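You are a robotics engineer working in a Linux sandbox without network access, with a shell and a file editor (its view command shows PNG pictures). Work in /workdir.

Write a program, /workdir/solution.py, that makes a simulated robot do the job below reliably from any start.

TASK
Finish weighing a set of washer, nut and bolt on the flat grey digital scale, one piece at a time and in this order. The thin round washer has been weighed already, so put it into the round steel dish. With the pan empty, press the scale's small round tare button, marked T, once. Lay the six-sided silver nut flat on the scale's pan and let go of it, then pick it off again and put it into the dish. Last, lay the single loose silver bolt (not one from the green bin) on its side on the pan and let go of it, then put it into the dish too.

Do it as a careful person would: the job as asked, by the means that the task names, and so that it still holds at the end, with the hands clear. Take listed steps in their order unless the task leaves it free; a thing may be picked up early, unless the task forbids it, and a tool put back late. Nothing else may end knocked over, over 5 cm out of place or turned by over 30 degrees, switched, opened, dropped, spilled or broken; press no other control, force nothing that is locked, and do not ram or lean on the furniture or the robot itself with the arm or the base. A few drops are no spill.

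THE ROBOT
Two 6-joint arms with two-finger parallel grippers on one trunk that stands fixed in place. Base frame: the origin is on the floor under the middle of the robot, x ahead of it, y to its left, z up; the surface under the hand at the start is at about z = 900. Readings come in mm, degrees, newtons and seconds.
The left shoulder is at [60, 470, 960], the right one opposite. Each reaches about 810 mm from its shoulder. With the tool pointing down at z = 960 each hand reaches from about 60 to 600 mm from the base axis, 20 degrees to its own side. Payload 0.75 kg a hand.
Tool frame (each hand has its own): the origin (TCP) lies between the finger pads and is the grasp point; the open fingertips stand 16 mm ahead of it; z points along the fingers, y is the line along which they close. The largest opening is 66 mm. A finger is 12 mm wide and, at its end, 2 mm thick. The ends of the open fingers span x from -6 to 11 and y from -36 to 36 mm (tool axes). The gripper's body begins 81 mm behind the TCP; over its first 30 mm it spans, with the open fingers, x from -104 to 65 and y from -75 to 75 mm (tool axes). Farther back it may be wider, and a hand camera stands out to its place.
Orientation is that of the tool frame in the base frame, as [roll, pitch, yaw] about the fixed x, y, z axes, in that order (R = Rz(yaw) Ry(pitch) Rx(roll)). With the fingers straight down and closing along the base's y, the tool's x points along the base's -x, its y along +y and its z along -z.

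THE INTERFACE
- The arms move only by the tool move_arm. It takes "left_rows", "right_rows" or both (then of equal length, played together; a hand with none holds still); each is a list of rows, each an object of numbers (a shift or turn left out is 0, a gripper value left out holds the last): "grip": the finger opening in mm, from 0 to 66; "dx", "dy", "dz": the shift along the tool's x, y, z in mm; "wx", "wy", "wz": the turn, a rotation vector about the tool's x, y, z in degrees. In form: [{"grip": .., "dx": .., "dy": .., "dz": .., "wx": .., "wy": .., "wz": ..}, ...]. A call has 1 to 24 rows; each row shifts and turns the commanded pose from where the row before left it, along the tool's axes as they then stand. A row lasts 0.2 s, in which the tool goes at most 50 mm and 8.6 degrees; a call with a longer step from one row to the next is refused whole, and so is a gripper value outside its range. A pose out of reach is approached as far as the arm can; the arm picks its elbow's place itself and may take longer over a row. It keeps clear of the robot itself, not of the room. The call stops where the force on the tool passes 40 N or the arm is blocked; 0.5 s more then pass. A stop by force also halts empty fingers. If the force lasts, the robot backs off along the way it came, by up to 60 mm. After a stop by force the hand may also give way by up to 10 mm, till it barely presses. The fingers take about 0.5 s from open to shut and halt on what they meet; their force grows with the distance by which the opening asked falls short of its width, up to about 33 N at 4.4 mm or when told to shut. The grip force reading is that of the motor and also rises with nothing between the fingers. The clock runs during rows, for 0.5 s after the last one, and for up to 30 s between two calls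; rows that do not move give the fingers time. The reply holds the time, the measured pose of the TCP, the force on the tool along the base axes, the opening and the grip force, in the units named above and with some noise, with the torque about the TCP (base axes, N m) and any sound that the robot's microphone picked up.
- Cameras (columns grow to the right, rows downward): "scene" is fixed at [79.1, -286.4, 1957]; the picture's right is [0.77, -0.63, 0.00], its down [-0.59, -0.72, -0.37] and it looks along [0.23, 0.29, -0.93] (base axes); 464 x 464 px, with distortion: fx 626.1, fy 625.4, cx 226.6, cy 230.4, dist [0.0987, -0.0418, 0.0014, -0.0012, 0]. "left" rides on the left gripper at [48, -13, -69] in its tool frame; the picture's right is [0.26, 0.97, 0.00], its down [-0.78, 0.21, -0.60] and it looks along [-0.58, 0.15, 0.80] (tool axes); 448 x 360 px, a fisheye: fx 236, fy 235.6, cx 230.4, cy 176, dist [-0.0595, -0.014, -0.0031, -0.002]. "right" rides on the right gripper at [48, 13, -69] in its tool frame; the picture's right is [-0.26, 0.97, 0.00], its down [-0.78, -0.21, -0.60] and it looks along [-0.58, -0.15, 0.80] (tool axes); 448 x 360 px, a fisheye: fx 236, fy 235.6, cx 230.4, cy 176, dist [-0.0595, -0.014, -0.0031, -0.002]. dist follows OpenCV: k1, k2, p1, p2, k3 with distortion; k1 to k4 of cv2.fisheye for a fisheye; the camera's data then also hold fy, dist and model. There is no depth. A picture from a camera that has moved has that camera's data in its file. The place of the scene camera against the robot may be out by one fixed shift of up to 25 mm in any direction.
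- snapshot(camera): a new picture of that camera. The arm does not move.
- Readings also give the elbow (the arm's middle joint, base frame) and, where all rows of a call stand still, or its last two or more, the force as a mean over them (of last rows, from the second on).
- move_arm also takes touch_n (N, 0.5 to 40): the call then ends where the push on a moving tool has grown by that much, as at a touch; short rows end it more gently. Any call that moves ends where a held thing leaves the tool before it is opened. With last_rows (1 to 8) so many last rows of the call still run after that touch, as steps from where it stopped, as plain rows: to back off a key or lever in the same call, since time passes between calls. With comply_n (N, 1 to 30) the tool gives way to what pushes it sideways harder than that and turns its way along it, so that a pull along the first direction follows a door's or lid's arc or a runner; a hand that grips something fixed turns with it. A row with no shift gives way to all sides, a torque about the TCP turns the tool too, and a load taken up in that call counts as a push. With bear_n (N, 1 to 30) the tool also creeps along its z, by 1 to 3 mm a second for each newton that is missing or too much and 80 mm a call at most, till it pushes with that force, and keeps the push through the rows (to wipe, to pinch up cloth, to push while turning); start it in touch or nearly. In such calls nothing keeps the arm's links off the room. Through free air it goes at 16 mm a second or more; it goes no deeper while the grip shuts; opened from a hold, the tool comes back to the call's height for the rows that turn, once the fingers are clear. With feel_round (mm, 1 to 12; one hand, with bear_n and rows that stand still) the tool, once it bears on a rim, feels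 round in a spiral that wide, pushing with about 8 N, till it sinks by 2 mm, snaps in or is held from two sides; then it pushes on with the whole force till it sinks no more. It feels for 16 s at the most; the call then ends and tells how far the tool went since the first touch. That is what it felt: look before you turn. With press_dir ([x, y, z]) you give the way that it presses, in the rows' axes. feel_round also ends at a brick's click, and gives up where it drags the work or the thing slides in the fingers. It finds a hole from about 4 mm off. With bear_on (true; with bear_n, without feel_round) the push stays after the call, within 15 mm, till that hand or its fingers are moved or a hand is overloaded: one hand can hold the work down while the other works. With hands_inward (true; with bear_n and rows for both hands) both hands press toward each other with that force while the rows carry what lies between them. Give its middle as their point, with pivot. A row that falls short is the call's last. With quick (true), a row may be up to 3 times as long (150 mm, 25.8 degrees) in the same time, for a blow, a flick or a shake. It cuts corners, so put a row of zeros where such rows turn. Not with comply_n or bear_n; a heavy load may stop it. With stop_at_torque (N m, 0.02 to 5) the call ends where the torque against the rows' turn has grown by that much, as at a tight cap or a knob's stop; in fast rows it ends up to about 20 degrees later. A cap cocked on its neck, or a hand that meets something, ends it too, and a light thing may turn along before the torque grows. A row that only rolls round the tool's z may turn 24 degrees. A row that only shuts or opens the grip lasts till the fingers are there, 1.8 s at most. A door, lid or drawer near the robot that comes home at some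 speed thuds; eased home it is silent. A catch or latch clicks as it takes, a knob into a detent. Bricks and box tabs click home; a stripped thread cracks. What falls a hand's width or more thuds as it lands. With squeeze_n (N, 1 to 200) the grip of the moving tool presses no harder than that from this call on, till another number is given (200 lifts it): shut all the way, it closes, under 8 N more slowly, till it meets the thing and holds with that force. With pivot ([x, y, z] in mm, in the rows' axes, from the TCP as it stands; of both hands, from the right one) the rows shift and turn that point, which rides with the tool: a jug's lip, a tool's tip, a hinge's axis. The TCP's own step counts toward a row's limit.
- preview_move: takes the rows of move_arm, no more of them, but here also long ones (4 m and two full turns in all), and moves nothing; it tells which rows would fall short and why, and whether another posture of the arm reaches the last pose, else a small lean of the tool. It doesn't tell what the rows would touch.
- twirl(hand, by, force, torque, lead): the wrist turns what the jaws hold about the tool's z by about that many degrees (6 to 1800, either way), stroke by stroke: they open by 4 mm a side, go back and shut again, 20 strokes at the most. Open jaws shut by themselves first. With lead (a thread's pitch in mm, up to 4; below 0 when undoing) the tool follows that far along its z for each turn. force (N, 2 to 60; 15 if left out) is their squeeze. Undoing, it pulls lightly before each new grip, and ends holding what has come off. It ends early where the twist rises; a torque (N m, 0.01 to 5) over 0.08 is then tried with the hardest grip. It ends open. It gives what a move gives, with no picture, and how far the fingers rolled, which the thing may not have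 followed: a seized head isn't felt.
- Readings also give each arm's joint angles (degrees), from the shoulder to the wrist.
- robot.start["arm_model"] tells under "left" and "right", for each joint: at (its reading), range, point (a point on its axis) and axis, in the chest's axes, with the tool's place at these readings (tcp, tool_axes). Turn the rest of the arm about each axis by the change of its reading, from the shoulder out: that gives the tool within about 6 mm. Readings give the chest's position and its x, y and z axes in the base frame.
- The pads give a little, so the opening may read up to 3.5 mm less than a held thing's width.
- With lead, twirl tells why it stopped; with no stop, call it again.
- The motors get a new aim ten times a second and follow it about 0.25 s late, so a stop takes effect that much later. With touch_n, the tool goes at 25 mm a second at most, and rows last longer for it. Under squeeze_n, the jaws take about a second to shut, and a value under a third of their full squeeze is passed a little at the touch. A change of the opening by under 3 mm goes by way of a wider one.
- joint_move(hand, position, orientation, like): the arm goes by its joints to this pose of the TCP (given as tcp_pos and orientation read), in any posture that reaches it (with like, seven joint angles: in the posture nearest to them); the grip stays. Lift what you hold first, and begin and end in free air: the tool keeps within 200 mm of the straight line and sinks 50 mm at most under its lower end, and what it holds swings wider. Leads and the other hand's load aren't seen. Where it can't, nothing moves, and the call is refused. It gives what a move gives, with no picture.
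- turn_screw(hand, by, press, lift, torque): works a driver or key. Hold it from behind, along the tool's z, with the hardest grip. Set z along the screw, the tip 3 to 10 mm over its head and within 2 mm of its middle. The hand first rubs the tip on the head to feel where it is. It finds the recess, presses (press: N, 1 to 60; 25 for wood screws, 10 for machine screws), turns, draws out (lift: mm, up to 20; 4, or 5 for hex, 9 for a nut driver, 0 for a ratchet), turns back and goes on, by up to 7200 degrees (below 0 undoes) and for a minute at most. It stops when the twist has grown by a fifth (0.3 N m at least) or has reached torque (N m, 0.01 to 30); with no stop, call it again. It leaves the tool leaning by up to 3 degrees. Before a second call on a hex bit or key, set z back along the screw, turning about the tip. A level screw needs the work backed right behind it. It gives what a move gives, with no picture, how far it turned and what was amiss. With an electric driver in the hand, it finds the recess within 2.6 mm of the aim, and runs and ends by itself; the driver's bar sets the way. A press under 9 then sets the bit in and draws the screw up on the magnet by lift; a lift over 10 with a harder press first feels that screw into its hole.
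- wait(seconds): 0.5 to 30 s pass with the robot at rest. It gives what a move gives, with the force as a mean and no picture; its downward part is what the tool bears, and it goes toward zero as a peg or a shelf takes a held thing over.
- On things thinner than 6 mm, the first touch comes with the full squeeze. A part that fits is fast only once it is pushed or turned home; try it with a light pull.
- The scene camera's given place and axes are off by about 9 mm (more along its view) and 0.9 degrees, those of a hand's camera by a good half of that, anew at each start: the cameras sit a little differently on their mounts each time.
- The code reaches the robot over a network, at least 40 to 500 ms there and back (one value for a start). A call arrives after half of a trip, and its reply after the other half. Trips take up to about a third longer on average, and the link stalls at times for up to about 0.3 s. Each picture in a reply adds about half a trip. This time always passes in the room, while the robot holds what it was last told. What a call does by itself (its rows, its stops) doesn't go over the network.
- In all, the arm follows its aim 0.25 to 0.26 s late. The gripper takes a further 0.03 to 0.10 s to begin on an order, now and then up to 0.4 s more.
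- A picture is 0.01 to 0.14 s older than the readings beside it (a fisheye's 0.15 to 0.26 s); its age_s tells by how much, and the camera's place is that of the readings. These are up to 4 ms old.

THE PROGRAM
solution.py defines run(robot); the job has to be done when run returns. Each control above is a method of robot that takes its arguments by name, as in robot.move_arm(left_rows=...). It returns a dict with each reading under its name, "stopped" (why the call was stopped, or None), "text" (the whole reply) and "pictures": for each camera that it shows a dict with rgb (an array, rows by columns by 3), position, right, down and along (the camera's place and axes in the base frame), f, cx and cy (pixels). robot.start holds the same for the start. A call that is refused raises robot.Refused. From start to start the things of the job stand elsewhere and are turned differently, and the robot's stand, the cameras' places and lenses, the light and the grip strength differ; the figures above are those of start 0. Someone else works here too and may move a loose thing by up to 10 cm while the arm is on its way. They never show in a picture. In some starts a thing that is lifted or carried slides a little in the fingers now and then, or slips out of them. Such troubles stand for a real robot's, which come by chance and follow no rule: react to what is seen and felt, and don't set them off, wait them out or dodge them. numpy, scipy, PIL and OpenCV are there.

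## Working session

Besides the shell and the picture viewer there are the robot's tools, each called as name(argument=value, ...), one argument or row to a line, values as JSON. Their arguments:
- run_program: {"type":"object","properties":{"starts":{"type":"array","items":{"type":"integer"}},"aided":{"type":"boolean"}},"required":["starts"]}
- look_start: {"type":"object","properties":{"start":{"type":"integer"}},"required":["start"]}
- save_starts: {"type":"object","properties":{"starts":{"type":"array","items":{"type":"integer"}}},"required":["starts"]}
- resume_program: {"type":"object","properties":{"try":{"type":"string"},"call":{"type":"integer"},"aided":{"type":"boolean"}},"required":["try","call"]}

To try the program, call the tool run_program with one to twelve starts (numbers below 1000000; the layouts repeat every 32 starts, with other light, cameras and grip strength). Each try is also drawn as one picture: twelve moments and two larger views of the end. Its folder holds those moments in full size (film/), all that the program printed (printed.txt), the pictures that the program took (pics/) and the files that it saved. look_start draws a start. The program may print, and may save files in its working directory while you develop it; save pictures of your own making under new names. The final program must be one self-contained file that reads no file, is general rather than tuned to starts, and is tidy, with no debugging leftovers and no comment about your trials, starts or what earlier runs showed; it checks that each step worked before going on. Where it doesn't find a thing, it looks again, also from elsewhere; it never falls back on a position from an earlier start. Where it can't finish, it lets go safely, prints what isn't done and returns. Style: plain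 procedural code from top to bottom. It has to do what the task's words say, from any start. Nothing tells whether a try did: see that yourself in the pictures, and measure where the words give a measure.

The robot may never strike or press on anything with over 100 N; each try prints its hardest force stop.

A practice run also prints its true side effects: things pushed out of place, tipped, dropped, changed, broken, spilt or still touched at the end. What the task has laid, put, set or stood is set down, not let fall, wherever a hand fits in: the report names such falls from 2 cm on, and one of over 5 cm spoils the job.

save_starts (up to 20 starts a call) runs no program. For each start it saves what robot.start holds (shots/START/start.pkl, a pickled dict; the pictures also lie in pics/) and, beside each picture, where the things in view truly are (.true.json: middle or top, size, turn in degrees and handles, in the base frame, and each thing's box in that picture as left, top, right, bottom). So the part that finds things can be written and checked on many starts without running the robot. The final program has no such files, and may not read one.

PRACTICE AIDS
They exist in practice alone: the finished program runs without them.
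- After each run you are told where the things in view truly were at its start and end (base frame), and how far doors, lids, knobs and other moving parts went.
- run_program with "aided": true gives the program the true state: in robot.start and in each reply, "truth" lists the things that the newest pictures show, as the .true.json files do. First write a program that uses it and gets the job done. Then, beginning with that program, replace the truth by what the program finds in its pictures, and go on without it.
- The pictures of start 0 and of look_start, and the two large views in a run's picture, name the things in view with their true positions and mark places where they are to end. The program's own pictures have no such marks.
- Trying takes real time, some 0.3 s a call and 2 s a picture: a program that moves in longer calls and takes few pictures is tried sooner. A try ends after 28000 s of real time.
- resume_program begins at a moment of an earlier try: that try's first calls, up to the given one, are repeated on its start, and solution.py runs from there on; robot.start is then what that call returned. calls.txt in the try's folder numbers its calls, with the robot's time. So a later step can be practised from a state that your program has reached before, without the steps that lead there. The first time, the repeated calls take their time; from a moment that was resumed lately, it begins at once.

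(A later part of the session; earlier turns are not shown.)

```bash
cd /workdir; ls; wc -l src/*.py; cat src/00_head.py src/10_kin.py
```

```text
__pycache__
dev
pics
runs
shots
solution.py
src
start0
tmp
   67 src/00_head.py
  262 src/10_kin.py
  318 src/20_cam.py
  203 src/30_see.py
   54 src/35_clutter.py
  143 src/40_plan.py
  149 src/50_act.py
  207 src/60_job.py
 1403 total
"""Finish weighing a washer, a nut and a bolt on a digital scale.

The scene camera maps the bench. Each hand camera is calibrated against its own
fingertips, and each arm against the outline of the scale. Every piece is then
homed in on with the hand camera, and every step is checked before the next.

Units are mm, degrees and newtons. The world frame is the base frame as the
scene camera shows it. A stance of a hand is [x, y, z, heading, lean]: the place
of the fingertips, and the way and the angle by which the fingers lean outward.
"""
import cv2
import numpy as np
from scipy.ndimage import binary_fill_holes, correlate1d, map_coordinates, maximum_filter1d
from scipy.optimize import least_squares
from scipy.signal import fftconvolve
from scipy.spatial.transform import Rotation

UP = np.array([0.0, 0.0, 1.0])
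HANDS = ("left", "right")
BENCH_Z = 900.0
WORK_MIDDLE = np.array([450.0, 0.0])

# Shapes. The scale's own y axis points from its pan to its display.
SCALE_Z = BENCH_Z + 18.0
SCALE_HALF = np.array([85.0, 110.0])
DISPLAY_AT, DISPLAY_HALF = np.array([0.0, 85.8, 0.0]), np.array([30.5, 12.5])
BUTTON_AT, BUTTON_RADIUS = np.array([-55.0, 86.0, 3.0]), 8.6
PAN_AT, PAN_HALF = np.array([0.0, -18.0, 0.0]), np.array([73.0, 70.0])
RIM_RADIUS, RIM_Z = 58.8, BENCH_Z + 29.5
FLOOR_RADIUS, FLOOR_Z = 43.2, BENCH_Z + 4.0
CARRY_Z, CRUISE_Z = RIM_Z + 14.0, BENCH_Z + 75.0
HIGH, LOW = 55.0, 14.0
LEANS = np.arange(5.0, 46.0, 5.0)

# Per piece: the turn after which a grasp repeats, the change of lean that it
# bears, a wide and a tight opening to straddle it, the openings that show it is
# held, its height, and its footprint as discs [along its axis, radius].
PIECES = {
    "washer": dict(period=0, tilt=12, straddle=(40, 31), held=(18.5, 25.5), height=3.0, discs=[[0, 12]]),
    "nut": dict(period=60, tilt=3, straddle=(34, 23), held=(12.5, 19.5), height=8.0, discs=[[0, 9]]),
    "bolt": dict(period=180, tilt=6, straddle=(28, 17), held=(6.0, 11.5), height=17.0,
                 discs=[[24, 10], [12, 5], [0, 5], [-12, 5], [-24, 5]]),
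}

# Joints: give in degrees per N m, sag in degrees per metre of overhang, and friction
# in N m when turning forward and back. The shoulder's grows with each mm of reach.
GIVE = np.array([0.36, 0.36, 0.21, 0.5, 0.65, 0.0])
SAG = np.array([0.0, 1.8, 7.6, 0.0, 0.0, 0.0])
FRICTION = np.array([[-0.35, -0.66, -1.3, -0.1, -0.35, 0.0], [0.35, 1.05, 1.8, 0.1, 0.35, 0.0]])
FRICTION_PER_REACH = np.array([-0.0024, 0.0048])
JOINT_ERROR = np.array([1.5, 1.0, 1.2, 3.0, 2.5, 3.5, 25.0, 25.0, 12.0])
WRIST_TO_TOOL = np.array([[0.0, 0.0, 1.0], [0.0, 1.0, 0.0], [-1.0, 0.0, 0.0]])

# The gripper as balls [x, y, z, radius] in tool axes; a finger's y is from its pad.
FINGER_BALLS = np.array([[3, 0, 11, 4], [3, 1, 0, 8], [3, 3, -14, 12], [4, 7, -32, 18], [4, 14, -55, 24]], float)
BODY_BALLS = np.array([[0, -52, -102, 32], [0, 0, -102, 34], [0, 52, -102, 32], [50, 0, -78, 22],
                       [-45, 0, -112, 24], [-84, 0, -112, 32], [-100, 0, -135, 34],
                       [0, 0, -150, 42], [0, 0, -200, 48]], float)


class Trouble(Exception):
    """A step that could not be done."""


class Slip(Trouble):
    """A held piece has left the fingers."""


# ---------------------------------------------------------------- geometry

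def turn(axis, degrees):
    """Rotation matrices about the x, y or z axis."""
    a = np.radians(np.asarray(degrees, float))
    i, j = (axis + 1) % 3, (axis + 2) % 3
    R = np.zeros(a.shape + (3, 3))
    R[..., axis, axis] = 1
    R[..., i, i] = R[..., j, j] = np.cos(a)
    R[..., j, i], R[..., i, j] = np.sin(a), -np.sin(a)
    return R


def spin(degrees):
    """Rotation matrix of a rotation vector."""
    return Rotation.from_rotvec(degrees, degrees=True).as_matrix()


def wrap(degrees, period=360.0):
    return (degrees + period / 2) % period - period / 2


def way(degrees):
    """Level unit vectors with these headings."""
    return turn(2, degrees)[..., 0]


def apart(a, b):
    """Level distance."""
    return np.linalg.norm((np.asarray(a)[..., :2] - np.asarray(b)[..., :2]), axis=-1)


def grid(*axes):
    return np.stack(np.meshgrid(*axes, indexing="ij"), -1).reshape(-1, len(axes)).astype(float)


def on_scale(scale, points):
    """World places of points given in the scale's own axes."""
    return points @ turn(2, scale[2]).T + [scale[0], scale[1], SCALE_Z]


def beyond_scale(scale, points, middle=(0.0, 0.0), half=SCALE_HALF):
    """Level distance outside the scale, or a rectangle on it; below 0 inside."""
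    own = (points[..., :2] - scale[:2]) @ turn(2, scale[2])[:2, :2]
    over = np.abs(own - middle[:2]) - half
    return np.linalg.norm(np.maximum(over, 0), axis=-1) + np.minimum(over.max(-1), 0)


def ground(cell, points):
    """Height of what a thing at these places lies on."""
    z = np.where(beyond_scale(cell["scale"], points) < 0, SCALE_Z, BENCH_Z)
    return np.where(apart(points, cell["dish"]) < RIM_RADIUS - 6, FLOOR_Z, z)


# ---------------------------------------------------------------- kinematics

def forward(arm, q):
    """Tool pose for joint angles: waist, shoulder, elbow and the three of the wrist."""
    upper = turn(2, q[..., 0]) @ turn(1, q[..., 1])
    fore = upper @ turn(1, q[..., 2])
    R = fore @ turn(0, q[..., 3]) @ turn(1, q[..., 4]) @ turn(0, q[..., 5]) @ WRIST_TO_TOOL
    a, b, c = arm["links"]
    return arm["shoulder"] + a * upper[..., 0] + b * fore[..., 0] + c * R[..., 2], R


def inverse(arm, p, R):
    """Joint angles for a tool pose; out of reach, the elbow comes out straight."""
    a, b, c = arm["links"]
    w = p - c * R[..., 2] - arm["shoulder"]
    d = np.linalg.norm(w, axis=-1)
    elbow = np.arccos(np.clip((d * d - a * a - b * b) / (2 * a * b), -1, 1))
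    rise = np.arcsin(w[..., 2] / d) + np.arctan2(b * np.sin(elbow), a + b * np.cos(elbow))
    q0, q1, q2 = np.degrees([np.arctan2(w[..., 1], w[..., 0]), -rise, elbow])
    W = np.swapaxes(turn(2, q0) @ turn(1, q1 + q2), -1, -2) @ R @ WRIST_TO_TOOL.T
    wrist = np.degrees([np.arctan2(W[..., 1, 0], -W[..., 2, 0]), np.arccos(np.clip(W[..., 0, 0], -1, 1)),
                        np.arctan2(W[..., 0, 1], W[..., 0, 2])])
    return np.stack([q0, q1, q2, *wrist], -1)


def true_pose(arm, q, error=None):
    """Where the tool really is when the motors read q."""
    error = arm["error"] if error is None else error
    p, R = forward(arm, q + error[:6])
    return p + error[6:], R


def tip_offset(stance):
    """From the TCP to the point under the grasp, level with the lowest fingertip corner."""
    heading, lean = stance[..., 3], stance[..., 4]
    R = turn(2, heading) @ turn(1, 180 - lean)
    ahead = 4.8 * np.clip(1 - lean / 38, 0.1, 1)
    return R @ [8.1, 0.0, 16.0] + way(heading) * ahead[..., None], R


def stance_pose(stance):
    offset, R = tip_offset(stance)
    return stance[..., :3] - offset, R


def stance_joints(arm, stance):
    p, R = stance_pose(stance)
    return inverse(arm, p - arm["error"][6:], R) - arm["error"][:6]


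def stance_now(arm):
    p, R = true_pose(arm, arm["q"])
    heading = np.degrees(np.arctan2(-R[0, 1], R[1, 1]))
    stance = np.r_[p, heading, np.degrees(np.arctan2(R[:, 2] @ way(heading), -R[2, 2]))]
    stance[:3] += tip_offset(stance)[0]
    return stance


def under_hand(cell, arm):
    """The pose [x, y, z, yaw] of a piece that lies straight under the grasp."""
    here = stance_now(arm)
    return np.r_[here[:2], ground(cell, here), here[3]]


def outward(arm, points):
    """Heading from the shoulder to these places."""
    d = points[..., :2] - arm["shoulder"][:2]
    return np.degrees(np.arctan2(d[..., 1], d[..., 0]))


def joint_levers(arm, q):
    """Each joint's axis, and the wrist's and the fingertips' motion per radian in metres."""
    upper = turn(2, q[0]) @ turn(1, q[1])
    fore = upper @ turn(1, q[2])
    R = forward(arm, q)[1]
    a, b, c = arm["links"]
    elbow = a * upper[:, 0]
    wrist = elbow + b * fore[:, 0]
    axes = np.array([UP, upper[:, 1], upper[:, 1], fore[:, 0], (fore @ turn(0, q[3]))[:, 1], R[:, 2]])
    pivots = np.array([0 * UP, 0 * UP, elbow, wrist, wrist, wrist])
    return axes, np.cross(axes, wrist - pivots) / 1000, np.cross(axes, wrist + (c + 16) * R[:, 2] - pivots) / 1000


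def read(arm, reply):
    """Take over an arm's readings. The force reading tells how hard each motor pulls."""
    hand = arm["hand"]
    R = Rotation.from_euler("xyz", reply[hand + "_orientation"], degrees=True).as_matrix()
    arm["q"] = inverse(arm, np.array(reply[hand + "_tcp_pos"], float), R)
    arm["opening"], arm["elbow"] = reply[hand + "_opening"], reply[hand + "_elbow"]
    axes, at_wrist, _ = joint_levers(arm, arm["q"])
    force = reply.get(hand + "_mean force", reply[hand + "_ft_force"])
    arm["torque"] = np.r_[at_wrist[:3] @ force, axes[3:] @ reply[hand + "_moment"]]


def make_arm(start, hand):
    model = start["arm_model"][hand]
    points = np.array(list(model["point"]) + [model["tcp"]]) + start["chest position"]
    arm = dict(hand=hand, shoulder=points[1], links=np.linalg.norm(np.diff(points[[1, 3, 5, 7]], axis=0), axis=1),
               error=np.zeros(9), sightings=[], holds=None, parked=False)
    read(arm, start)
    p, R = forward(arm, arm["q"])
    place, axes = camera_pose(start["pictures"][hand])
    arm["mount"] = R.T @ (place - p), R.T @ axes
    return arm


# ---------------------------------------------------------------- motion

def holding(arm, name):
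    low, high = PIECES[name]["held"]
    return low < arm["opening"] < high


def play(cell, arm, rows):
    """Play rows, ending with still ones that settle the arm and average the force."""
    rows = rows + [{"dx": 0.0}] * 2
    for first in range(0, len(rows), 24):
        reply = cell["robot"].move_arm(**{arm["hand"] + "_rows": rows[first:first + 24]})
        cell["clicks"] += "click" in str(reply.get("heard"))
        read(arm, cell["robot"].wait(seconds=1.0) if reply["stopped"] else reply)
        if arm["holds"] and not holding(arm, arm["holds"]):
            name, arm["holds"] = arm["holds"], None
            cell["pieces"][name] = under_hand(cell, arm)
            raise Slip("the %s slipped from the fingers" % name)
        if reply["stopped"]:
            raise Trouble("the %s hand was stopped (%s)" % (arm["hand"], reply["stopped"]))


def follow(cell, arm, stances, press=0.0, grip=None):
    """Go through the stances, a row each, pushing down by `press` at the last.

    The joints are soft and stick, so each is aimed beyond its goal by what its
    friction, the arm's weight and the push will take.
    """
    q, torque = arm["q"], arm["torque"]
    aims = [q - GIVE * torque]
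    for goal in stance_joints(arm, stances):
        goal[2] = max(goal[2], 8.0)
        friction = FRICTION.copy()
        friction[:, 1] += FRICTION_PER_REACH * apart(forward(arm, goal)[0], arm["shoulder"])
        moved = np.abs(goal - q) > 0.06
        torque = np.where(moved, np.where(goal > q, friction[0], friction[1]), np.clip(torque, *friction))
        q = np.where(moved, goal, q)
        aims.append(q - GIVE * torque)
    if press:
        torque[1] = friction[0, 1]
        push = joint_levers(arm, q)[2][:, 2] * press
        aims += [q - GIVE * (torque + share * push) for share in (0.0, 0.5, 1.0)]
    p, R = forward(arm, np.array([aim + SAG * joint_levers(arm, aim)[1][:, 2] for aim in aims]))
    rows = []
    for i in range(len(aims) - 1):
        twist = Rotation.from_matrix(R[i].T @ R[i + 1]).as_rotvec(degrees=True)
        count = int(max(np.linalg.norm(p[i + 1] - p[i]) / 49, np.linalg.norm(twist) / 8.4)) + 1
        for k in range(count):
            shift = (p[i + 1] - p[i]) @ R[i] @ spin(twist * k / count)
            rows.append(dict(zip(("dx", "dy", "dz", "wx", "wy", "wz"), (np.r_[shift, twist] / count).tolist())))
    if grip is not None:
        rows[0]["grip"] = float(grip)
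    arm["parked"] = False
    play(cell, arm, rows)


def between(arm, a, b, shares):
    """Stances on the line from a to b, turning the way that spares the wrist."""
    ends = np.array([a, b], float)
    ends[:, 3] = wrap(ends[:, 3] - outward(arm, ends))
    path = ends[0] + np.asarray(shares)[:, None] * (ends[1] - ends[0])
    path[:, 3] += outward(arm, path)
    return path


def line(arm, a, b, pace):
    """Rows' stances from a to b, `pace` mm a row at most, starting and ending gently."""
    samples = between(arm, a, b, np.linspace(0, 1, 9))
    swing = np.abs(wrap(np.diff(samples[:, 3:], axis=0))).sum(0)
    count = int(1.6 * max(np.linalg.norm(b[:3] - a[:3]) / pace, np.linalg.norm(swing) / 7.0)) + 1
    t = np.arange(1, count + 1) / count
    return between(arm, a, b, t - 0.6 * np.sin(2 * np.pi * t) / (2 * np.pi))


def glide(cell, arm, *stops, pace=30.0, **options):
    """Move along straight lines through the stops."""
    stops = [stance_now(arm), *stops]
    follow(cell, arm, np.vstack([line(arm, a, b, pace) for a, b in zip(stops, stops[1:])]), **options)


def settle(cell, arm, stance, within=1.5):
    """Correct the stance until the readings agree with it."""
    for _ in range(3):
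        if np.linalg.norm(stance_now(arm)[:3] - stance[:3]) < within:
            break
        glide(cell, arm, stance, pace=8.0)


def set_grip(cell, arm, opening):
    play(cell, arm, [{"grip": float(opening)}])


def raised(stance, by):
    return stance + by * np.eye(5)[2]


def backed(stance, by):
    """The stance `by` higher, and drawn back so that the hand camera keeps the place in view."""
    back = np.array(stance, float)
    back[..., :3] += by * (UP - 0.6 * np.tan(np.radians(stance[..., 4:])) * way(stance[..., 3]))
    return back
```

```bash
cd /workdir; cat src/40_plan.py src/50_act.py
```

```text
# ---------------------------------------------------------------- planning

def footprint(name, pose):
    """Middles and radii of the discs that a piece at [x, y, z, yaw] covers."""
    along, radii = np.array(PIECES[name]["discs"], float).T
    return pose[..., None, :3] + along[:, None] * way(pose[..., 3])[..., None, :], radii


def shortfall(gap, margin):
    """A cost that starts where a gap falls below the margin and is steep from touching on."""
    return (np.maximum(1 - gap / margin, 0) ** 2 * 6 + np.clip(-gap * 4, 0, 40)).sum(-1)


def strain(arm, stances):
    """Cost of coming near the end of the reach or of a joint's range."""
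    q = stance_joints(arm, stances)
    over = np.stack([42 - q[:, 2], q[:, 2] - 140, np.abs(q[:, 3]) - 75, 35 - q[:, 4], q[:, 4] - 108,
                     np.abs(q[:, 5]) - 140], -1)
    return ((np.maximum(over, 0) / [12, 6, 14, 10, 6, 12]) ** 4).sum(-1)


def hazard(cell, arm, stances, opening, skip=None):
    """Cost of stances, for strained joints and for the gripper's nearness to things."""
    finger = FINGER_BALLS + [0, opening / 2, 0, 0]
    balls = np.vstack([finger, finger * [1, -1, 1, 1], BODY_BALLS])
    p, R = stance_pose(stances)
    spots, radii = p[:, None] + balls[:, :3] @ np.swapaxes(R, 1, 2), balls[:, 3]
    is_body = np.arange(len(balls)) >= 2 * len(finger)
    margin, z = np.where(is_body, 14.0, 7.0), spots[..., 2]

    def gap_to(beside, top):
        return np.hypot(np.maximum(beside, 0), np.maximum(z - top, 0)) - radii

    cost = strain(arm, stances) + shortfall(np.where(is_body, z - BENCH_Z - radii, 99), margin)
    may_hit = is_body | (stances[:, 2:3] < SCALE_Z - 4)
    cost += shortfall(np.where(may_hit, gap_to(beyond_scale(cell["scale"], spots), SCALE_Z + 2), 99), margin)
    wall = complex(RIM_RADIUS - FLOOR_RADIUS, RIM_Z - FLOOR_Z)
    from_foot = apart(spots, cell["dish"]) - FLOOR_RADIUS + 1j * (z - FLOOR_Z)
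    cost += shortfall(np.abs(from_foot - np.clip((from_foot / wall).real, 0, 1) * wall) - radii - 1, margin)
    for name, pose in cell["pieces"].items():
        if name != skip:
            middles, sizes = footprint(name, pose)
            beside = (apart(spots[..., None, :], middles) - sizes).min(-1)
            cost += 0.3 * shortfall(gap_to(beside, pose[2] + PIECES[name]["height"]), margin / 2)
    return cost + equipment_cost(cell, spots, radii)


def grasps(name, pose):
    """Stances that straddle a piece."""
    period = PIECES[name]["period"] or 15
    turns = grid(pose[3] + np.arange(0, 360, period), LEANS)
    return np.c_[np.tile(pose[:3], (len(turns), 1)), turns]


def berths(cell, name, goal):
    """Places [x, y, z, yaw] for a piece on the pan or in the dish, and their costs."""
    headings = np.arange(-135, 136, 15)
    if goal == "pan":
        poses = grid(np.arange(-54, 55, 18), np.arange(-48, 49, 16), [0], headings)
        cost = (apart(poses, 0 * UP) / 32) ** 2
        poses[:, :3] = on_scale(cell["scale"], poses[:, :3] + PAN_AT)
        middles, radii = footprint(name, poses)
        fits = (beyond_scale(cell["scale"], middles, PAN_AT, PAN_HALF) + radii).max(1) < -9
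    else:
        poses = grid(np.arange(-24, 25, 6), np.arange(-24, 25, 6), [FLOOR_Z], headings)
        cost = (name != "bolt") * (1 - apart(poses, 0 * UP) / 24)
        poses[:, :2] += cell["dish"][:2]
        middles, radii = footprint(name, poses)
        fits = (apart(middles, cell["dish"]) + radii).max(1) < FLOOR_RADIUS - 4
    for other, pose in cell["pieces"].items():
        if other != name and apart(pose, poses[0]) < 150:
            others, sizes = footprint(other, pose)
            gap = (apart(middles[:, :, None], others) - radii[:, None] - sizes).min((1, 2))
            cost = cost + 0.3 * shortfall(gap[:, None], 5.0) + (name == "nut") * np.clip(gap, 0, 30) / 15
    return poses[fits], cost[fits]


def awkward(arm, stances):
    """A mild preference for upright fingers that point away from the shoulder."""
    return (wrap(stances[:, 3] - outward(arm, stances)) / 60) ** 2 + (stances[:, 4] / 30) ** 2


def plan_landing(cell, arm, name, goal, leans):
    """For each lean, the best stance in which to set a piece down, and its cost."""
    poses, base_cost = berths(cell, name, goal)
    found, costs = [], []
    for lean in leans:
        stances = np.c_[poses, np.full(len(poses), lean)]
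        cost = base_cost + awkward(arm, stances)
        best = np.argsort(cost + strain(arm, stances))[:400]
        stances = stances[best]
        cost = (cost[best] + hazard(cell, arm, stances, PIECES[name]["straddle"][1] + 3, name)
                + strain(arm, raised(stances, 40)))
        found.append(stances[cost.argmin()])
        costs.append(cost.min())
    return np.array(found), np.array(costs)


def plan_transfer(cell, name, goal):
    """Choose the arm, the grasp and the opening that suit both the piece's place and its goal."""
    stances = grasps(name, cell["pieces"][name])
    options = []
    for arm in cell["arms"]:
        landing = plan_landing(cell, arm, name, goal, LEANS)[1]
        cost = (landing + ((stances[:, 4:] - LEANS) / PIECES[name]["tilt"]) ** 2).min(1)
        cost += awkward(arm, stances) + hazard(cell, arm, backed(stances, HIGH), 66.0, name) + 2.0 * arm["parked"]
        for failed in cell["failed"]:
            cost += 4.0 * (np.abs(wrap(stances[:, 3:] - failed[3:])).sum(1) + apart(stances, failed) < 25)
        for extra, opening in zip((0.0, 2.0), PIECES[name]["straddle"]):
            total = cost + extra + hazard(cell, arm, stances, opening, name)
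            options.append((total.min(), arm, stances[total.argmin()], opening))
    return min(options, key=lambda option: option[0])[1:]


def plan_press(cell, spot):
    """Choose the arm and the stance in which to press a spot with shut fingers."""
    stances = grasps("washer", np.r_[spot, 0.0])
    options = []
    for arm in cell["arms"]:
        cost = (awkward(arm, stances) + hazard(cell, arm, stances, 0.0) + 2.0 * arm["parked"]
                + hazard(cell, arm, backed(stances, HIGH), 66.0) + (stances[:, 4] / 25) ** 2)
        options.append((cost.min(), arm, stances[cost.argmin()]))
    return min(options, key=lambda option: option[0])[1:]


def plan_route(cell, arm, a, b, opening):
    """Stops from stance a to stance b: straight, or by way of a point off that line."""
    middle = between(arm, a, b, [0.5])[0]
    detours = [np.zeros(5)] + [np.r_[reach * way(heading)[:2], 0, 0, 0]
                               for reach in (50, 110) for heading in range(0, 360, 45)]
    best = np.inf, None
    for detour in detours:
        via = middle + detour
        via[3] += outward(arm, via) - outward(arm, middle)
        path = np.vstack([between(arm, *leg, np.linspace(0, 1, 12)) for leg in ((a, via), (via, b))])
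        cost = hazard(cell, arm, path, opening, arm["holds"]).mean() + (apart(a, via) + apart(via, b)) / 100
        if arm["holds"] and min(apart(a, cell["dish"]), apart(b, cell["dish"])) > RIM_RADIUS:
            cost += 3.0 * (apart(path, cell["dish"]).min() < RIM_RADIUS + 15)
        if cost < best[0] - 0.1:
            best = cost, [via, b] if detour.any() else [b]
    return best[1]


# ---------------------------------------------------------------- moving about

def travel(cell, arm, goal, grip=None):
    """Rise, cross over and come down. A held piece is carried low, so that a slip does no harm."""
    height = CARRY_Z if arm["holds"] else CRUISE_Z
    start, end = stance_now(arm), np.array(goal, float)
    if apart(start, end) < 60 and min(start[2], end[2]) > CARRY_Z - 4:
        glide(cell, arm, goal, pace=20.0, grip=grip)
        return
    start[2], end[2] = max(start[2], height), max(end[2], height)
    stops = plan_route(cell, arm, start, end, grip or arm["opening"])
    glide(cell, arm, start, *stops, goal, pace=22.0 if arm["holds"] else 40.0, grip=grip)


def park(cell, arm):
    """Take a hand out to its own side, clear of the work and of the scene camera's view."""
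    if not arm["parked"]:
        heading = 18.0 * np.sign(arm["shoulder"][1])
        start = stance_now(arm)
        start[2] = max(start[2], CRUISE_Z + 25)
        goal = np.r_[(arm["shoulder"] + 300 * way(heading))[:2], BENCH_Z + 160, heading, 8.0]
        stops = plan_route(cell, arm, start, goal, 66.0) if "equipment" in cell else [goal]
        glide(cell, arm, start, *stops, pace=45.0, grip=66.0)
        arm["parked"] = True


def vantage(cell, arm, spot, height, swing=0.0):
    """A free stance from which the hand camera sees a spot, turned by about `swing` from the arm's line."""
    turns = grid(outward(arm, spot) + swing + np.arange(-40, 41, 10), LEANS, np.arange(0, 101, 20))
    stances = np.c_[np.tile(spot[:3] + height * UP, (len(turns), 1)), turns[:, :2]]
    stances[:, :3] -= way(turns[:, 0]) * (turns[:, 2] + height * np.tan(np.radians(turns[:, 1])))[:, None]
    cost = (hazard(cell, arm, stances, 66.0) + (wrap(turns[:, 0] - outward(arm, spot) - swing) / 20) ** 2
            + ((turns[:, 1] - 20) / 20) ** 2 + ((turns[:, 2] - 40) / 40) ** 2)
    return stances[cost.argmin()]


def calibrate(cell, arm):
    """Look at the scale from several sides to learn where this hand and its camera really are."""
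    shots = []
    for swing, height in ((0, 110), (35, 95), (-35, 95), (0, 75), (15, 140), (-15, 140)):
        travel(cell, arm, vantage(cell, arm, on_scale(cell["scale"], 0 * UP), height, swing), grip=66.0)
        shots.append((hand_view(cell, arm), arm["q"]))
        if len(shots) < 3:
            continue
        views = [view for view, _ in shots]
        if not (calibrate_mount(arm, views) or any(calibrate_mount(arm, [view]) for view in views)):
            continue
        for first, q in shots:
            arm["sightings"], arm["error"] = [], np.zeros(9)
            learn_arm(arm, q, first_sighting(cell, dict(first, **hand_camera(arm, q))))
            for slack, reaches in (([8, 2, 0, 0], (12, 8, 4, 2)), ([3, 1, 0, 0], (4, 2))):
                arm["sightings"] = arm["sightings"][-1:]
                for view, q in shots:
                    edges = fit_scale(dict(view, **hand_camera(arm, q)), cell["scale"], slack, reaches)[2]
                    if len(edges["uv"]) >= 80:
                        learn_arm(arm, q, edges)
            if len(arm["sightings"]) >= 4:
                return
    arm["sightings"], arm["error"] = [], np.zeros(9)
    raise Trouble("the %s hand camera could not be calibrated" % arm["hand"])


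def call_on(cell, arm):
    """Make this arm the working one."""
    for other in cell["arms"]:
        if other is not arm:
            park(cell, other)
    if not arm["sightings"]:
        calibrate(cell, arm)


# ---------------------------------------------------------------- looking for things

def locate_scale(cell):
    """Find the scale in the scene picture, which also corrects that camera, or else with a hand camera."""
    yaws = np.arange(0, 360, 4)
    view = scene_view(cell)
    slack = [1, 0.1, 30, 10] if "scale" in cell else [8, 0.4, 30, 10]
    view, scale, edges = fit_scale(view, seek_scale(view, WORK_MIDDLE, [150, 350], yaws)[1], slack, (5, 3, 2))
    if len(edges["uv"]) >= 90:
        cell["scale"], cell["overhead"] = scale, (view["place"], view["axes"])
        return
    for arm in cell["arms"]:
        for side in (0.3, 0.0):
            stance = np.r_[WORK_MIDDLE[0] - 110, side * arm["shoulder"][1], BENCH_Z + 190, 0.0, 20.0]
            stance[3] = 0.6 * outward(arm, stance)
            glide(cell, arm, stance, pace=40.0)
            view = hand_view(cell, arm)
            guess = seek_scale(view, WORK_MIDDLE, [150, 250], yaws)[1]
            _, scale, edges = fit_scale(view, guess, [15, 4, 30, 10], (12, 8, 4, 2))
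            if len(edges["uv"]) >= 90:
                park(cell, arm)
                cell["scale"] = scale
                return
        park(cell, arm)
    raise Trouble("the scale wasn't found")


def glance(cell, name, spot, height, swing=0.0):
    """Look for a thing round a spot, with the hand that gets there more easily. Gives its pose or None."""
    options = []
    for arm in cell["arms"]:
        stance = vantage(cell, arm, np.r_[spot[:2], BENCH_Z + 10], height, swing)
        options.append((hazard(cell, arm, stance[None], 66.0)[0] + 3.0 * arm["parked"], arm, stance))
    cost, arm, stance = min(options, key=lambda option: option[0])
    if cost > 25:
        return None
    call_on(cell, arm)
    travel(cell, arm, stance, grip=66.0)
    return find(cell, look(cell, arm), name, spot, 140.0)


def search(cell, name, last):
    """Look for a thing round its last place, then where the scene camera suggests, then all over the bench."""
    for height, swing in ((70, 0), (100, 45)):
        pose = glance(cell, name, last, height, swing)
        if pose is not None:
            return pose
    for arm in cell["arms"]:
        park(cell, arm)
    hints = sight_from_afar(cell, scene_view(cell), name, cell["scale"], 450.0)
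    hints.sort(key=lambda hint: 0.001 * max(apart(hint[1], last), 110) - hint[0])
    sweep = grid(cell["scale"][0] + np.array([-160, -40]), cell["scale"][1] + np.arange(-360, 361, 120), [BENCH_Z])
    for spot in [pose for _, pose in hints[:3]] + list(sweep[np.argsort(apart(sweep, last))]):
        pose = glance(cell, name, spot, 75, -15)
        if pose is not None:
            return pose
    raise Trouble("the %s wasn't found" % name)


def survey(cell):
    """With both hands out of the way, map the scale, the dish, the pieces not yet seen, and the rest."""
    for arm in cell["arms"]:
        park(cell, arm)
    locate_scale(cell)
    view, pan = scene_view(cell), on_scale(cell["scale"], PAN_AT)
    cell["front"] = bench_front(cell, view)
    hints = sight_from_afar(cell, view, "dish", pan, 400.0)
    dish_is_clear = bool(hints) and hints[0][0] > 0.32
    cell["dish"] = hints[0][1][:3] if dish_is_clear else np.r_[pan[0] - 170, pan[1], BENCH_Z]
    map_equipment(cell, view)
    for name, reach in (("washer", 100.0), ("bolt", 450.0), ("nut", 450.0)):
        if name not in cell["pieces"]:
            hints = sight_from_afar(cell, view, name, pan, reach)
            cell["pieces"][name] = hints[0][1] if hints else np.r_[pan, 0.0]
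    if not dish_is_clear:
        cell["dish"] = search(cell, "dish", cell["dish"])[:3]
```

```bash
cd /workdir; cat src/60_job.py; cat dev/wrap.py dev/build.sh
```

```text
# ---------------------------------------------------------------- the steps of the job

def aligned(grasp, name, pose):
    """The grasp, shifted and turned onto a piece's new pose."""
    period = PIECES[name]["period"]
    return np.r_[pose[:3], grasp[3] + (wrap(pose[3] - grasp[3], period) if period else 0.0), grasp[4]]


def home_in(cell, arm, name, grasp, opening):
    """Come down over a piece by sight. Gives the grasp, or None if a new plan is needed."""
    for height in (HIGH, LOW, LOW, LOW):
        pose = find(cell, look(cell, arm), name, grasp, 130.0 if height == HIGH else 40.0)
        if pose is None and height == HIGH:
            cell["pieces"][name] = search(cell, name, cell["pieces"][name])
        if pose is None:
            cell["failed"].append(grasp)
            return None
        cell["pieces"][name] = pose
        before, grasp = grasp, aligned(grasp, name, pose)
        shift, twist = np.linalg.norm(grasp[:3] - before[:3]), abs(grasp[3] - before[3])
        if shift > 15 or twist > 15:
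            return None
        if height == LOW and shift < 3 and twist < 8:
            break
        glide(cell, arm, backed(grasp, LOW), pace=15.0, grip=opening)
        settle(cell, arm, backed(grasp, LOW), within=3.0)
    return grasp


def pick_up(cell, arm, name, grasp, opening):
    """Grasp a piece and lift it. Tells whether it is held."""
    call_on(cell, arm)
    travel(cell, arm, backed(grasp, HIGH), grip=66.0)
    grasp = home_in(cell, arm, name, grasp, opening)
    if grasp is None:
        return False
    glide(cell, arm, raised(grasp, 6), grasp, pace=7.0, press=2.5)
    set_grip(cell, arm, 0.0)
    if not holding(arm, name):
        cell["failed"].append(grasp)
        let_go(cell, arm, opening)
        return False
    arm["holds"], arm["grasp"] = name, grasp
    glide(cell, arm, raised(grasp, CARRY_Z - grasp[2]), pace=14.0)
    return True


def let_go(cell, arm, opening):
    """Open the fingers a little and draw them up and back."""
    arm["holds"] = None
    set_grip(cell, arm, opening)
    here = stance_now(arm)
    foot = raised(here, ground(cell, here) - here[2])
    glide(cell, arm, raised(here, max(CARRY_Z - 4 - here[2], 0)), backed(foot, HIGH), pace=18.0)


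def choose_landing(cell, arm, goal):
    """Where to set the held piece down, and the stance over that place.

    A change of lean dips one end of the piece, so both are raised by that much.
    """
    name, lean = arm["holds"], arm["grasp"][4]
    stances, costs = plan_landing(cell, arm, name, goal, LEANS)
    landing = stances[np.argmin(costs + ((LEANS - lean) / PIECES[name]["tilt"]) ** 2)]
    dip = np.sum(PIECES[name]["discs"][0]) * abs(np.sin(np.radians(landing[4] - lean)))
    return raised(landing, dip), raised(landing, CARRY_Z + dip - landing[2])


def approach_dish(cell, arm):
    """Carry the piece over the dish and see where that stands; failing that, draw aside for the scene camera."""
    for _ in range(3):
        over = choose_landing(cell, arm, "dish")[1]
        over[:2] = (cell["dish"] - 15 * way(over[3]))[:2]
        travel(cell, arm, over)
        pose = find(cell, look(cell, arm), "dish", cell["dish"], 130.0)
        if pose is None:
            break
        shift, cell["dish"] = apart(pose, cell["dish"]), pose[:3]
        if shift < 20:
            return
    travel(cell, arm, raised(arm["grasp"], CARRY_Z - arm["grasp"][2]))
    hints = sight_from_afar(cell, scene_view(cell), "dish", cell["dish"], 150.0)
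    if not hints or hints[0][0] < 0.3:
        raise Trouble("the dish wasn't found")
    cell["dish"] = hints[0][1][:3]


def approach_pan(cell, arm):
    """Carry the piece over the pan and see that the scale still stands there."""
    travel(cell, arm, choose_landing(cell, arm, "pan")[1])
    if look(cell, arm)["scale edges"] < 18:
        raise Trouble("the scale isn't where it was")


def lay_down(cell, arm, landing, over):
    """Lower the held piece and let go. The dish is light and would be dragged along, so it isn't pressed on."""
    name = arm["holds"]
    if np.abs(wrap(stance_now(arm) - over)).max() > 5:
        travel(cell, arm, over)
    glide(cell, arm, raised(landing, 9), pace=10.0)
    if apart(landing, cell["dish"]) < RIM_RADIUS:
        glide(cell, arm, raised(landing, 2.5), pace=5.0)
    else:
        glide(cell, arm, landing, pace=5.0, press=0.5)
    cell["pieces"][name] = under_hand(cell, arm)
    let_go(cell, arm, PIECES[name]["straddle"][1] + 3)


def lies_at(cell, name, goal):
    middles, radii = footprint(name, cell["pieces"][name])
    if goal == "dish":
        return apart(middles, cell["dish"]).max() < RIM_RADIUS - 6
    return (beyond_scale(cell["scale"], middles, PAN_AT, PAN_HALF) + radii).max() < 0


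def move_piece(cell, name, goal):
    """Bring a piece onto the pan or into the dish, and see that it lies there."""
    for _ in range(12):
        arm, grasp, opening = plan_transfer(cell, name, goal)
        try:
            if not pick_up(cell, arm, name, grasp, opening):
                continue
            (approach_pan if goal == "pan" else approach_dish)(cell, arm)
            lay_down(cell, arm, *choose_landing(cell, arm, goal))
            laid = True
        except Slip:
            let_go(cell, arm, PIECES[name]["straddle"][1])
            laid = False
        except Trouble:
            cell["failed"].append(grasp)
            raise
        cell["robot"].wait(seconds=2.0 if goal == "pan" else 0.5)
        expected, view = cell["pieces"][name], look(cell, arm)
        dish = find(cell, view, "dish", cell["dish"], 30.0) if goal == "dish" else None
        if dish is not None:
            cell["dish"] = dish[:3]
        pose = find(cell, view, name, expected, 40.0 if laid else 130.0)
        if pose is None and laid and dish is not None:
            pose = expected
        cell["pieces"][name] = search(cell, name, expected) if pose is None else pose
        if lies_at(cell, name, goal):
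            cell["failed"] = []
            return
    raise Trouble("the %s could not be brought to the %s" % (name, goal))


def press_tare(cell):
    """Press the tare button until it has clicked once."""
    for force in (6.0, 7.5, 9.0, 12.0):
        if cell["tared"]:
            return
        scale = cell["scale"]
        arm, stance = plan_press(cell, on_scale(scale, BUTTON_AT))
        call_on(cell, arm)
        travel(cell, arm, backed(stance, HIGH), grip=66.0)
        if look(cell, arm)["scale edges"] < 50:
            raise Trouble("the scale isn't where it was")
        if cell["scale"] is not scale:
            continue
        glide(cell, arm, raised(stance, LOW), pace=15.0, grip=0.0)
        if look(cell, arm)["scale edges"] < 18 or cell["scale"] is not scale:
            continue
        settle(cell, arm, raised(stance, LOW), within=2.5)
        cell["clicks"] = 0
        try:
            glide(cell, arm, stance, pace=7.0, press=force)
            glide(cell, arm, raised(stance, 25), backed(stance, HIGH), pace=25.0)
        finally:
            cell["tared"] = cell["clicks"] > 0
    if not cell["tared"]:
        raise Trouble("the tare button didn't click")


def stand_down(cell):
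    """Lay what a hand still holds back where it was taken from, and take both hands clear."""
    for arm in cell["arms"] * 2:
        try:
            if arm["holds"]:
                lay_down(cell, arm, arm["grasp"], raised(arm["grasp"], CARRY_Z - arm["grasp"][2]))
            park(cell, arm)
        except (Trouble, cell["robot"].Refused) as trouble:
            print("While clearing the hands: %s." % trouble)


def run(robot):
    cell = dict(robot=robot, arms=[make_arm(robot.start, hand) for hand in HANDS], pieces={}, failed=[], clicks=0,
                tared=False, overhead=camera_pose(robot.start["pictures"]["scene"]))
    steps = [("washer", "dish"), ("tare", "button"), ("nut", "pan"), ("nut", "dish"), ("bolt", "pan"), ("bolt", "dish")]
    for _ in range(4):
        try:
            survey(cell)
            while steps:
                if steps[0][0] == "tare":
                    press_tare(cell)
                else:
                    move_piece(cell, *steps[0])
                steps.pop(0)
        except (Trouble, robot.Refused) as trouble:
            print("Trouble: %s." % trouble)
        stand_down(cell)
        if not steps:
            print("Done: the washer, the nut and the bolt lie in the dish.")
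            return
    print("Not done: %s." % ", ".join("press tare" if name == "tare" else "%s to the %s" % (name, goal)
                                      for name, goal in steps))


# ======== development harness (not part of the final program)
import pickle as _pickle, traceback as _tb
LOG = []
NOTES = []
STATE = dict(truth={}, cell=None, tag='')
def note(*a, loud=False):
    t = ' '.join(['%6.1f' % STATE.get('time', 0)] + [str(np.round(x, 2 if abs(np.max(x)) < 1 else 1).tolist() if isinstance(x, (np.ndarray, float)) else x) for x in a])
    NOTES.append(t)
    if loud: print(t)
class Spy:
    def __init__(self, robot):
        self.r = robot; self.start = robot.start; self.Refused = robot.Refused; self.n = 0
        self.keep('start', robot.start, {})
    def keep(self, name, r, k):
        for t in r.get('truth') or []: STATE['truth'][t['name']] = t
        STATE['time'] = r.get('time', STATE.get('time', 0))
        d = {a: b for a, b in r.items() if a != 'text' or name != 'snapshot'}
        d['pictures'] = {c: dict(p) for c, p in (r.get('pictures') or {}).items()} if name in ('start', 'snapshot') else {}
        cell = STATE['cell']; st = None
        if cell and d['pictures']:
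            st = dict(scale=cell.get('scale'), dish=cell.get('dish'), overhead=cell.get('overhead'), pieces={a: b.copy() for a, b in cell.get('pieces', {}).items()},
                      arms={a['hand']: {x: y for x, y in a.items() if x != 'sightings'} for a in cell['arms']})
        LOG.append((name, d, dict(n=self.n, tag=STATE['tag'], state=st, args=k)))
        if r.get('stopped'): note('STOPPED', self.n, r['stopped'], loud=True)
        if r.get('heard'): note('SOUND', self.n, r['heard'], loud='click' not in str(r['heard']))
    def __getattr__(self, name):
        f = getattr(self.r, name)
        def g(**k):
            r = f(**k); self.n += 1; self.keep(name, r, k); return r
        return g
def _trace(name, show=None, tag=True):
    f = globals()[name]
    def g(*a, **k):
        old = STATE['tag']; label = ' '.join([name] + [x for x in a if isinstance(x, str)])
        if tag: STATE['tag'] = label
        if a and isinstance(a[0], dict) and 'arms' in a[0]: STATE['cell'] = a[0]
        try: r = f(*a, **k)
        except Slip as e:
            if name == 'play': note('SLIP', old, e, loud=True)
            raise
        finally: STATE['tag'] = old
        if show: show(label, a, r)
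        return r
    globals()[name] = g
_g0 = glide
def glide(cell, arm, *stops, **k):
    _g0(cell, arm, *stops, **k); off = stance_now(arm) - stops[-1]; off[3] = wrap(off[3])
    LOG[-1][2].update(off=off, goal=stops[-1], held=arm['holds'], press=k.get('press', 0), hand=arm['hand'])
def _hits(l, a, r): STATE.setdefault('hits', []).append([(round(float(s), 2), p) for s, p in r[:2]])
def _found(l, a, r):
    hits = STATE.pop('hits', [])
    LOG[-1][2].setdefault('finds', []).append((a[2], np.array(a[3]), r, hits, {k: a[1][k] for k in ('place', 'axes')}))
    note(l, '#%d' % LOG[-1][2]['n'], 'in', STATE['tag'], 'NONE' if r is None else 'd %.1f' % apart(r, a[3]), [[h[0] for h in x] for x in hits], loud=r is None or apart(r, a[3]) > 20)
def _afar(l, a, r): STATE.pop('hits', 0); note(l, [(round(float(s), 2), p.round().tolist()) for s, p in r[:2]])
_trace('play', tag=False)
_trace('seek_shape', _hits, False); _trace('find', _found, False); _trace('sight_from_afar', _afar, False)
_trace('look', lambda l, a, r: note('look #%d' % LOG[-1][2]['n'], r['scale edges']), False)
_trace('plan_transfer', lambda l, a, r: note(l, r[0]['hand'], r[1], r[2]))
_trace('plan_press', lambda l, a, r: note(l, r[0]['hand'], r[1]))
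_trace('calibrate', lambda l, a, r: note(l, a[1]['hand'], a[1]['error'], len(a[1]['sightings'])))
_trace('pick_up', lambda l, a, r: note(l, 'held %.1f' % a[1]['opening'] if r else 'again'))
_trace('move_piece', lambda l, a, r: note(l, 'done'))
_trace('search', lambda l, a, r: note(l, r, loud=True))
_trace('locate_scale', lambda l, a, r: note(l, a[0]['scale']))
for _n in ('home_in', 'press_tare', 'survey', 'approach_dish', 'approach_pan', 'lay_down', 'stand_down'): _trace(_n)
_run = run
def run(robot):
    try:
        spy = Spy(robot); _run(spy); STATE['tag'] = 'end'; spy.snapshot(camera='scene')
    except Exception: print(_tb.format_exc())
    finally:
        _pickle.dump(LOG, open('log.pkl', 'wb')); open('notes.txt', 'w').write('\n'.join(NOTES) + '\n')
#!/bin/bash
# build.sh [extra files...]: solution.py = core + extras
cd /workdir; cat src/*.py "$@" > solution.py; python3 -m py_compile solution.py && wc -l solution.py
```

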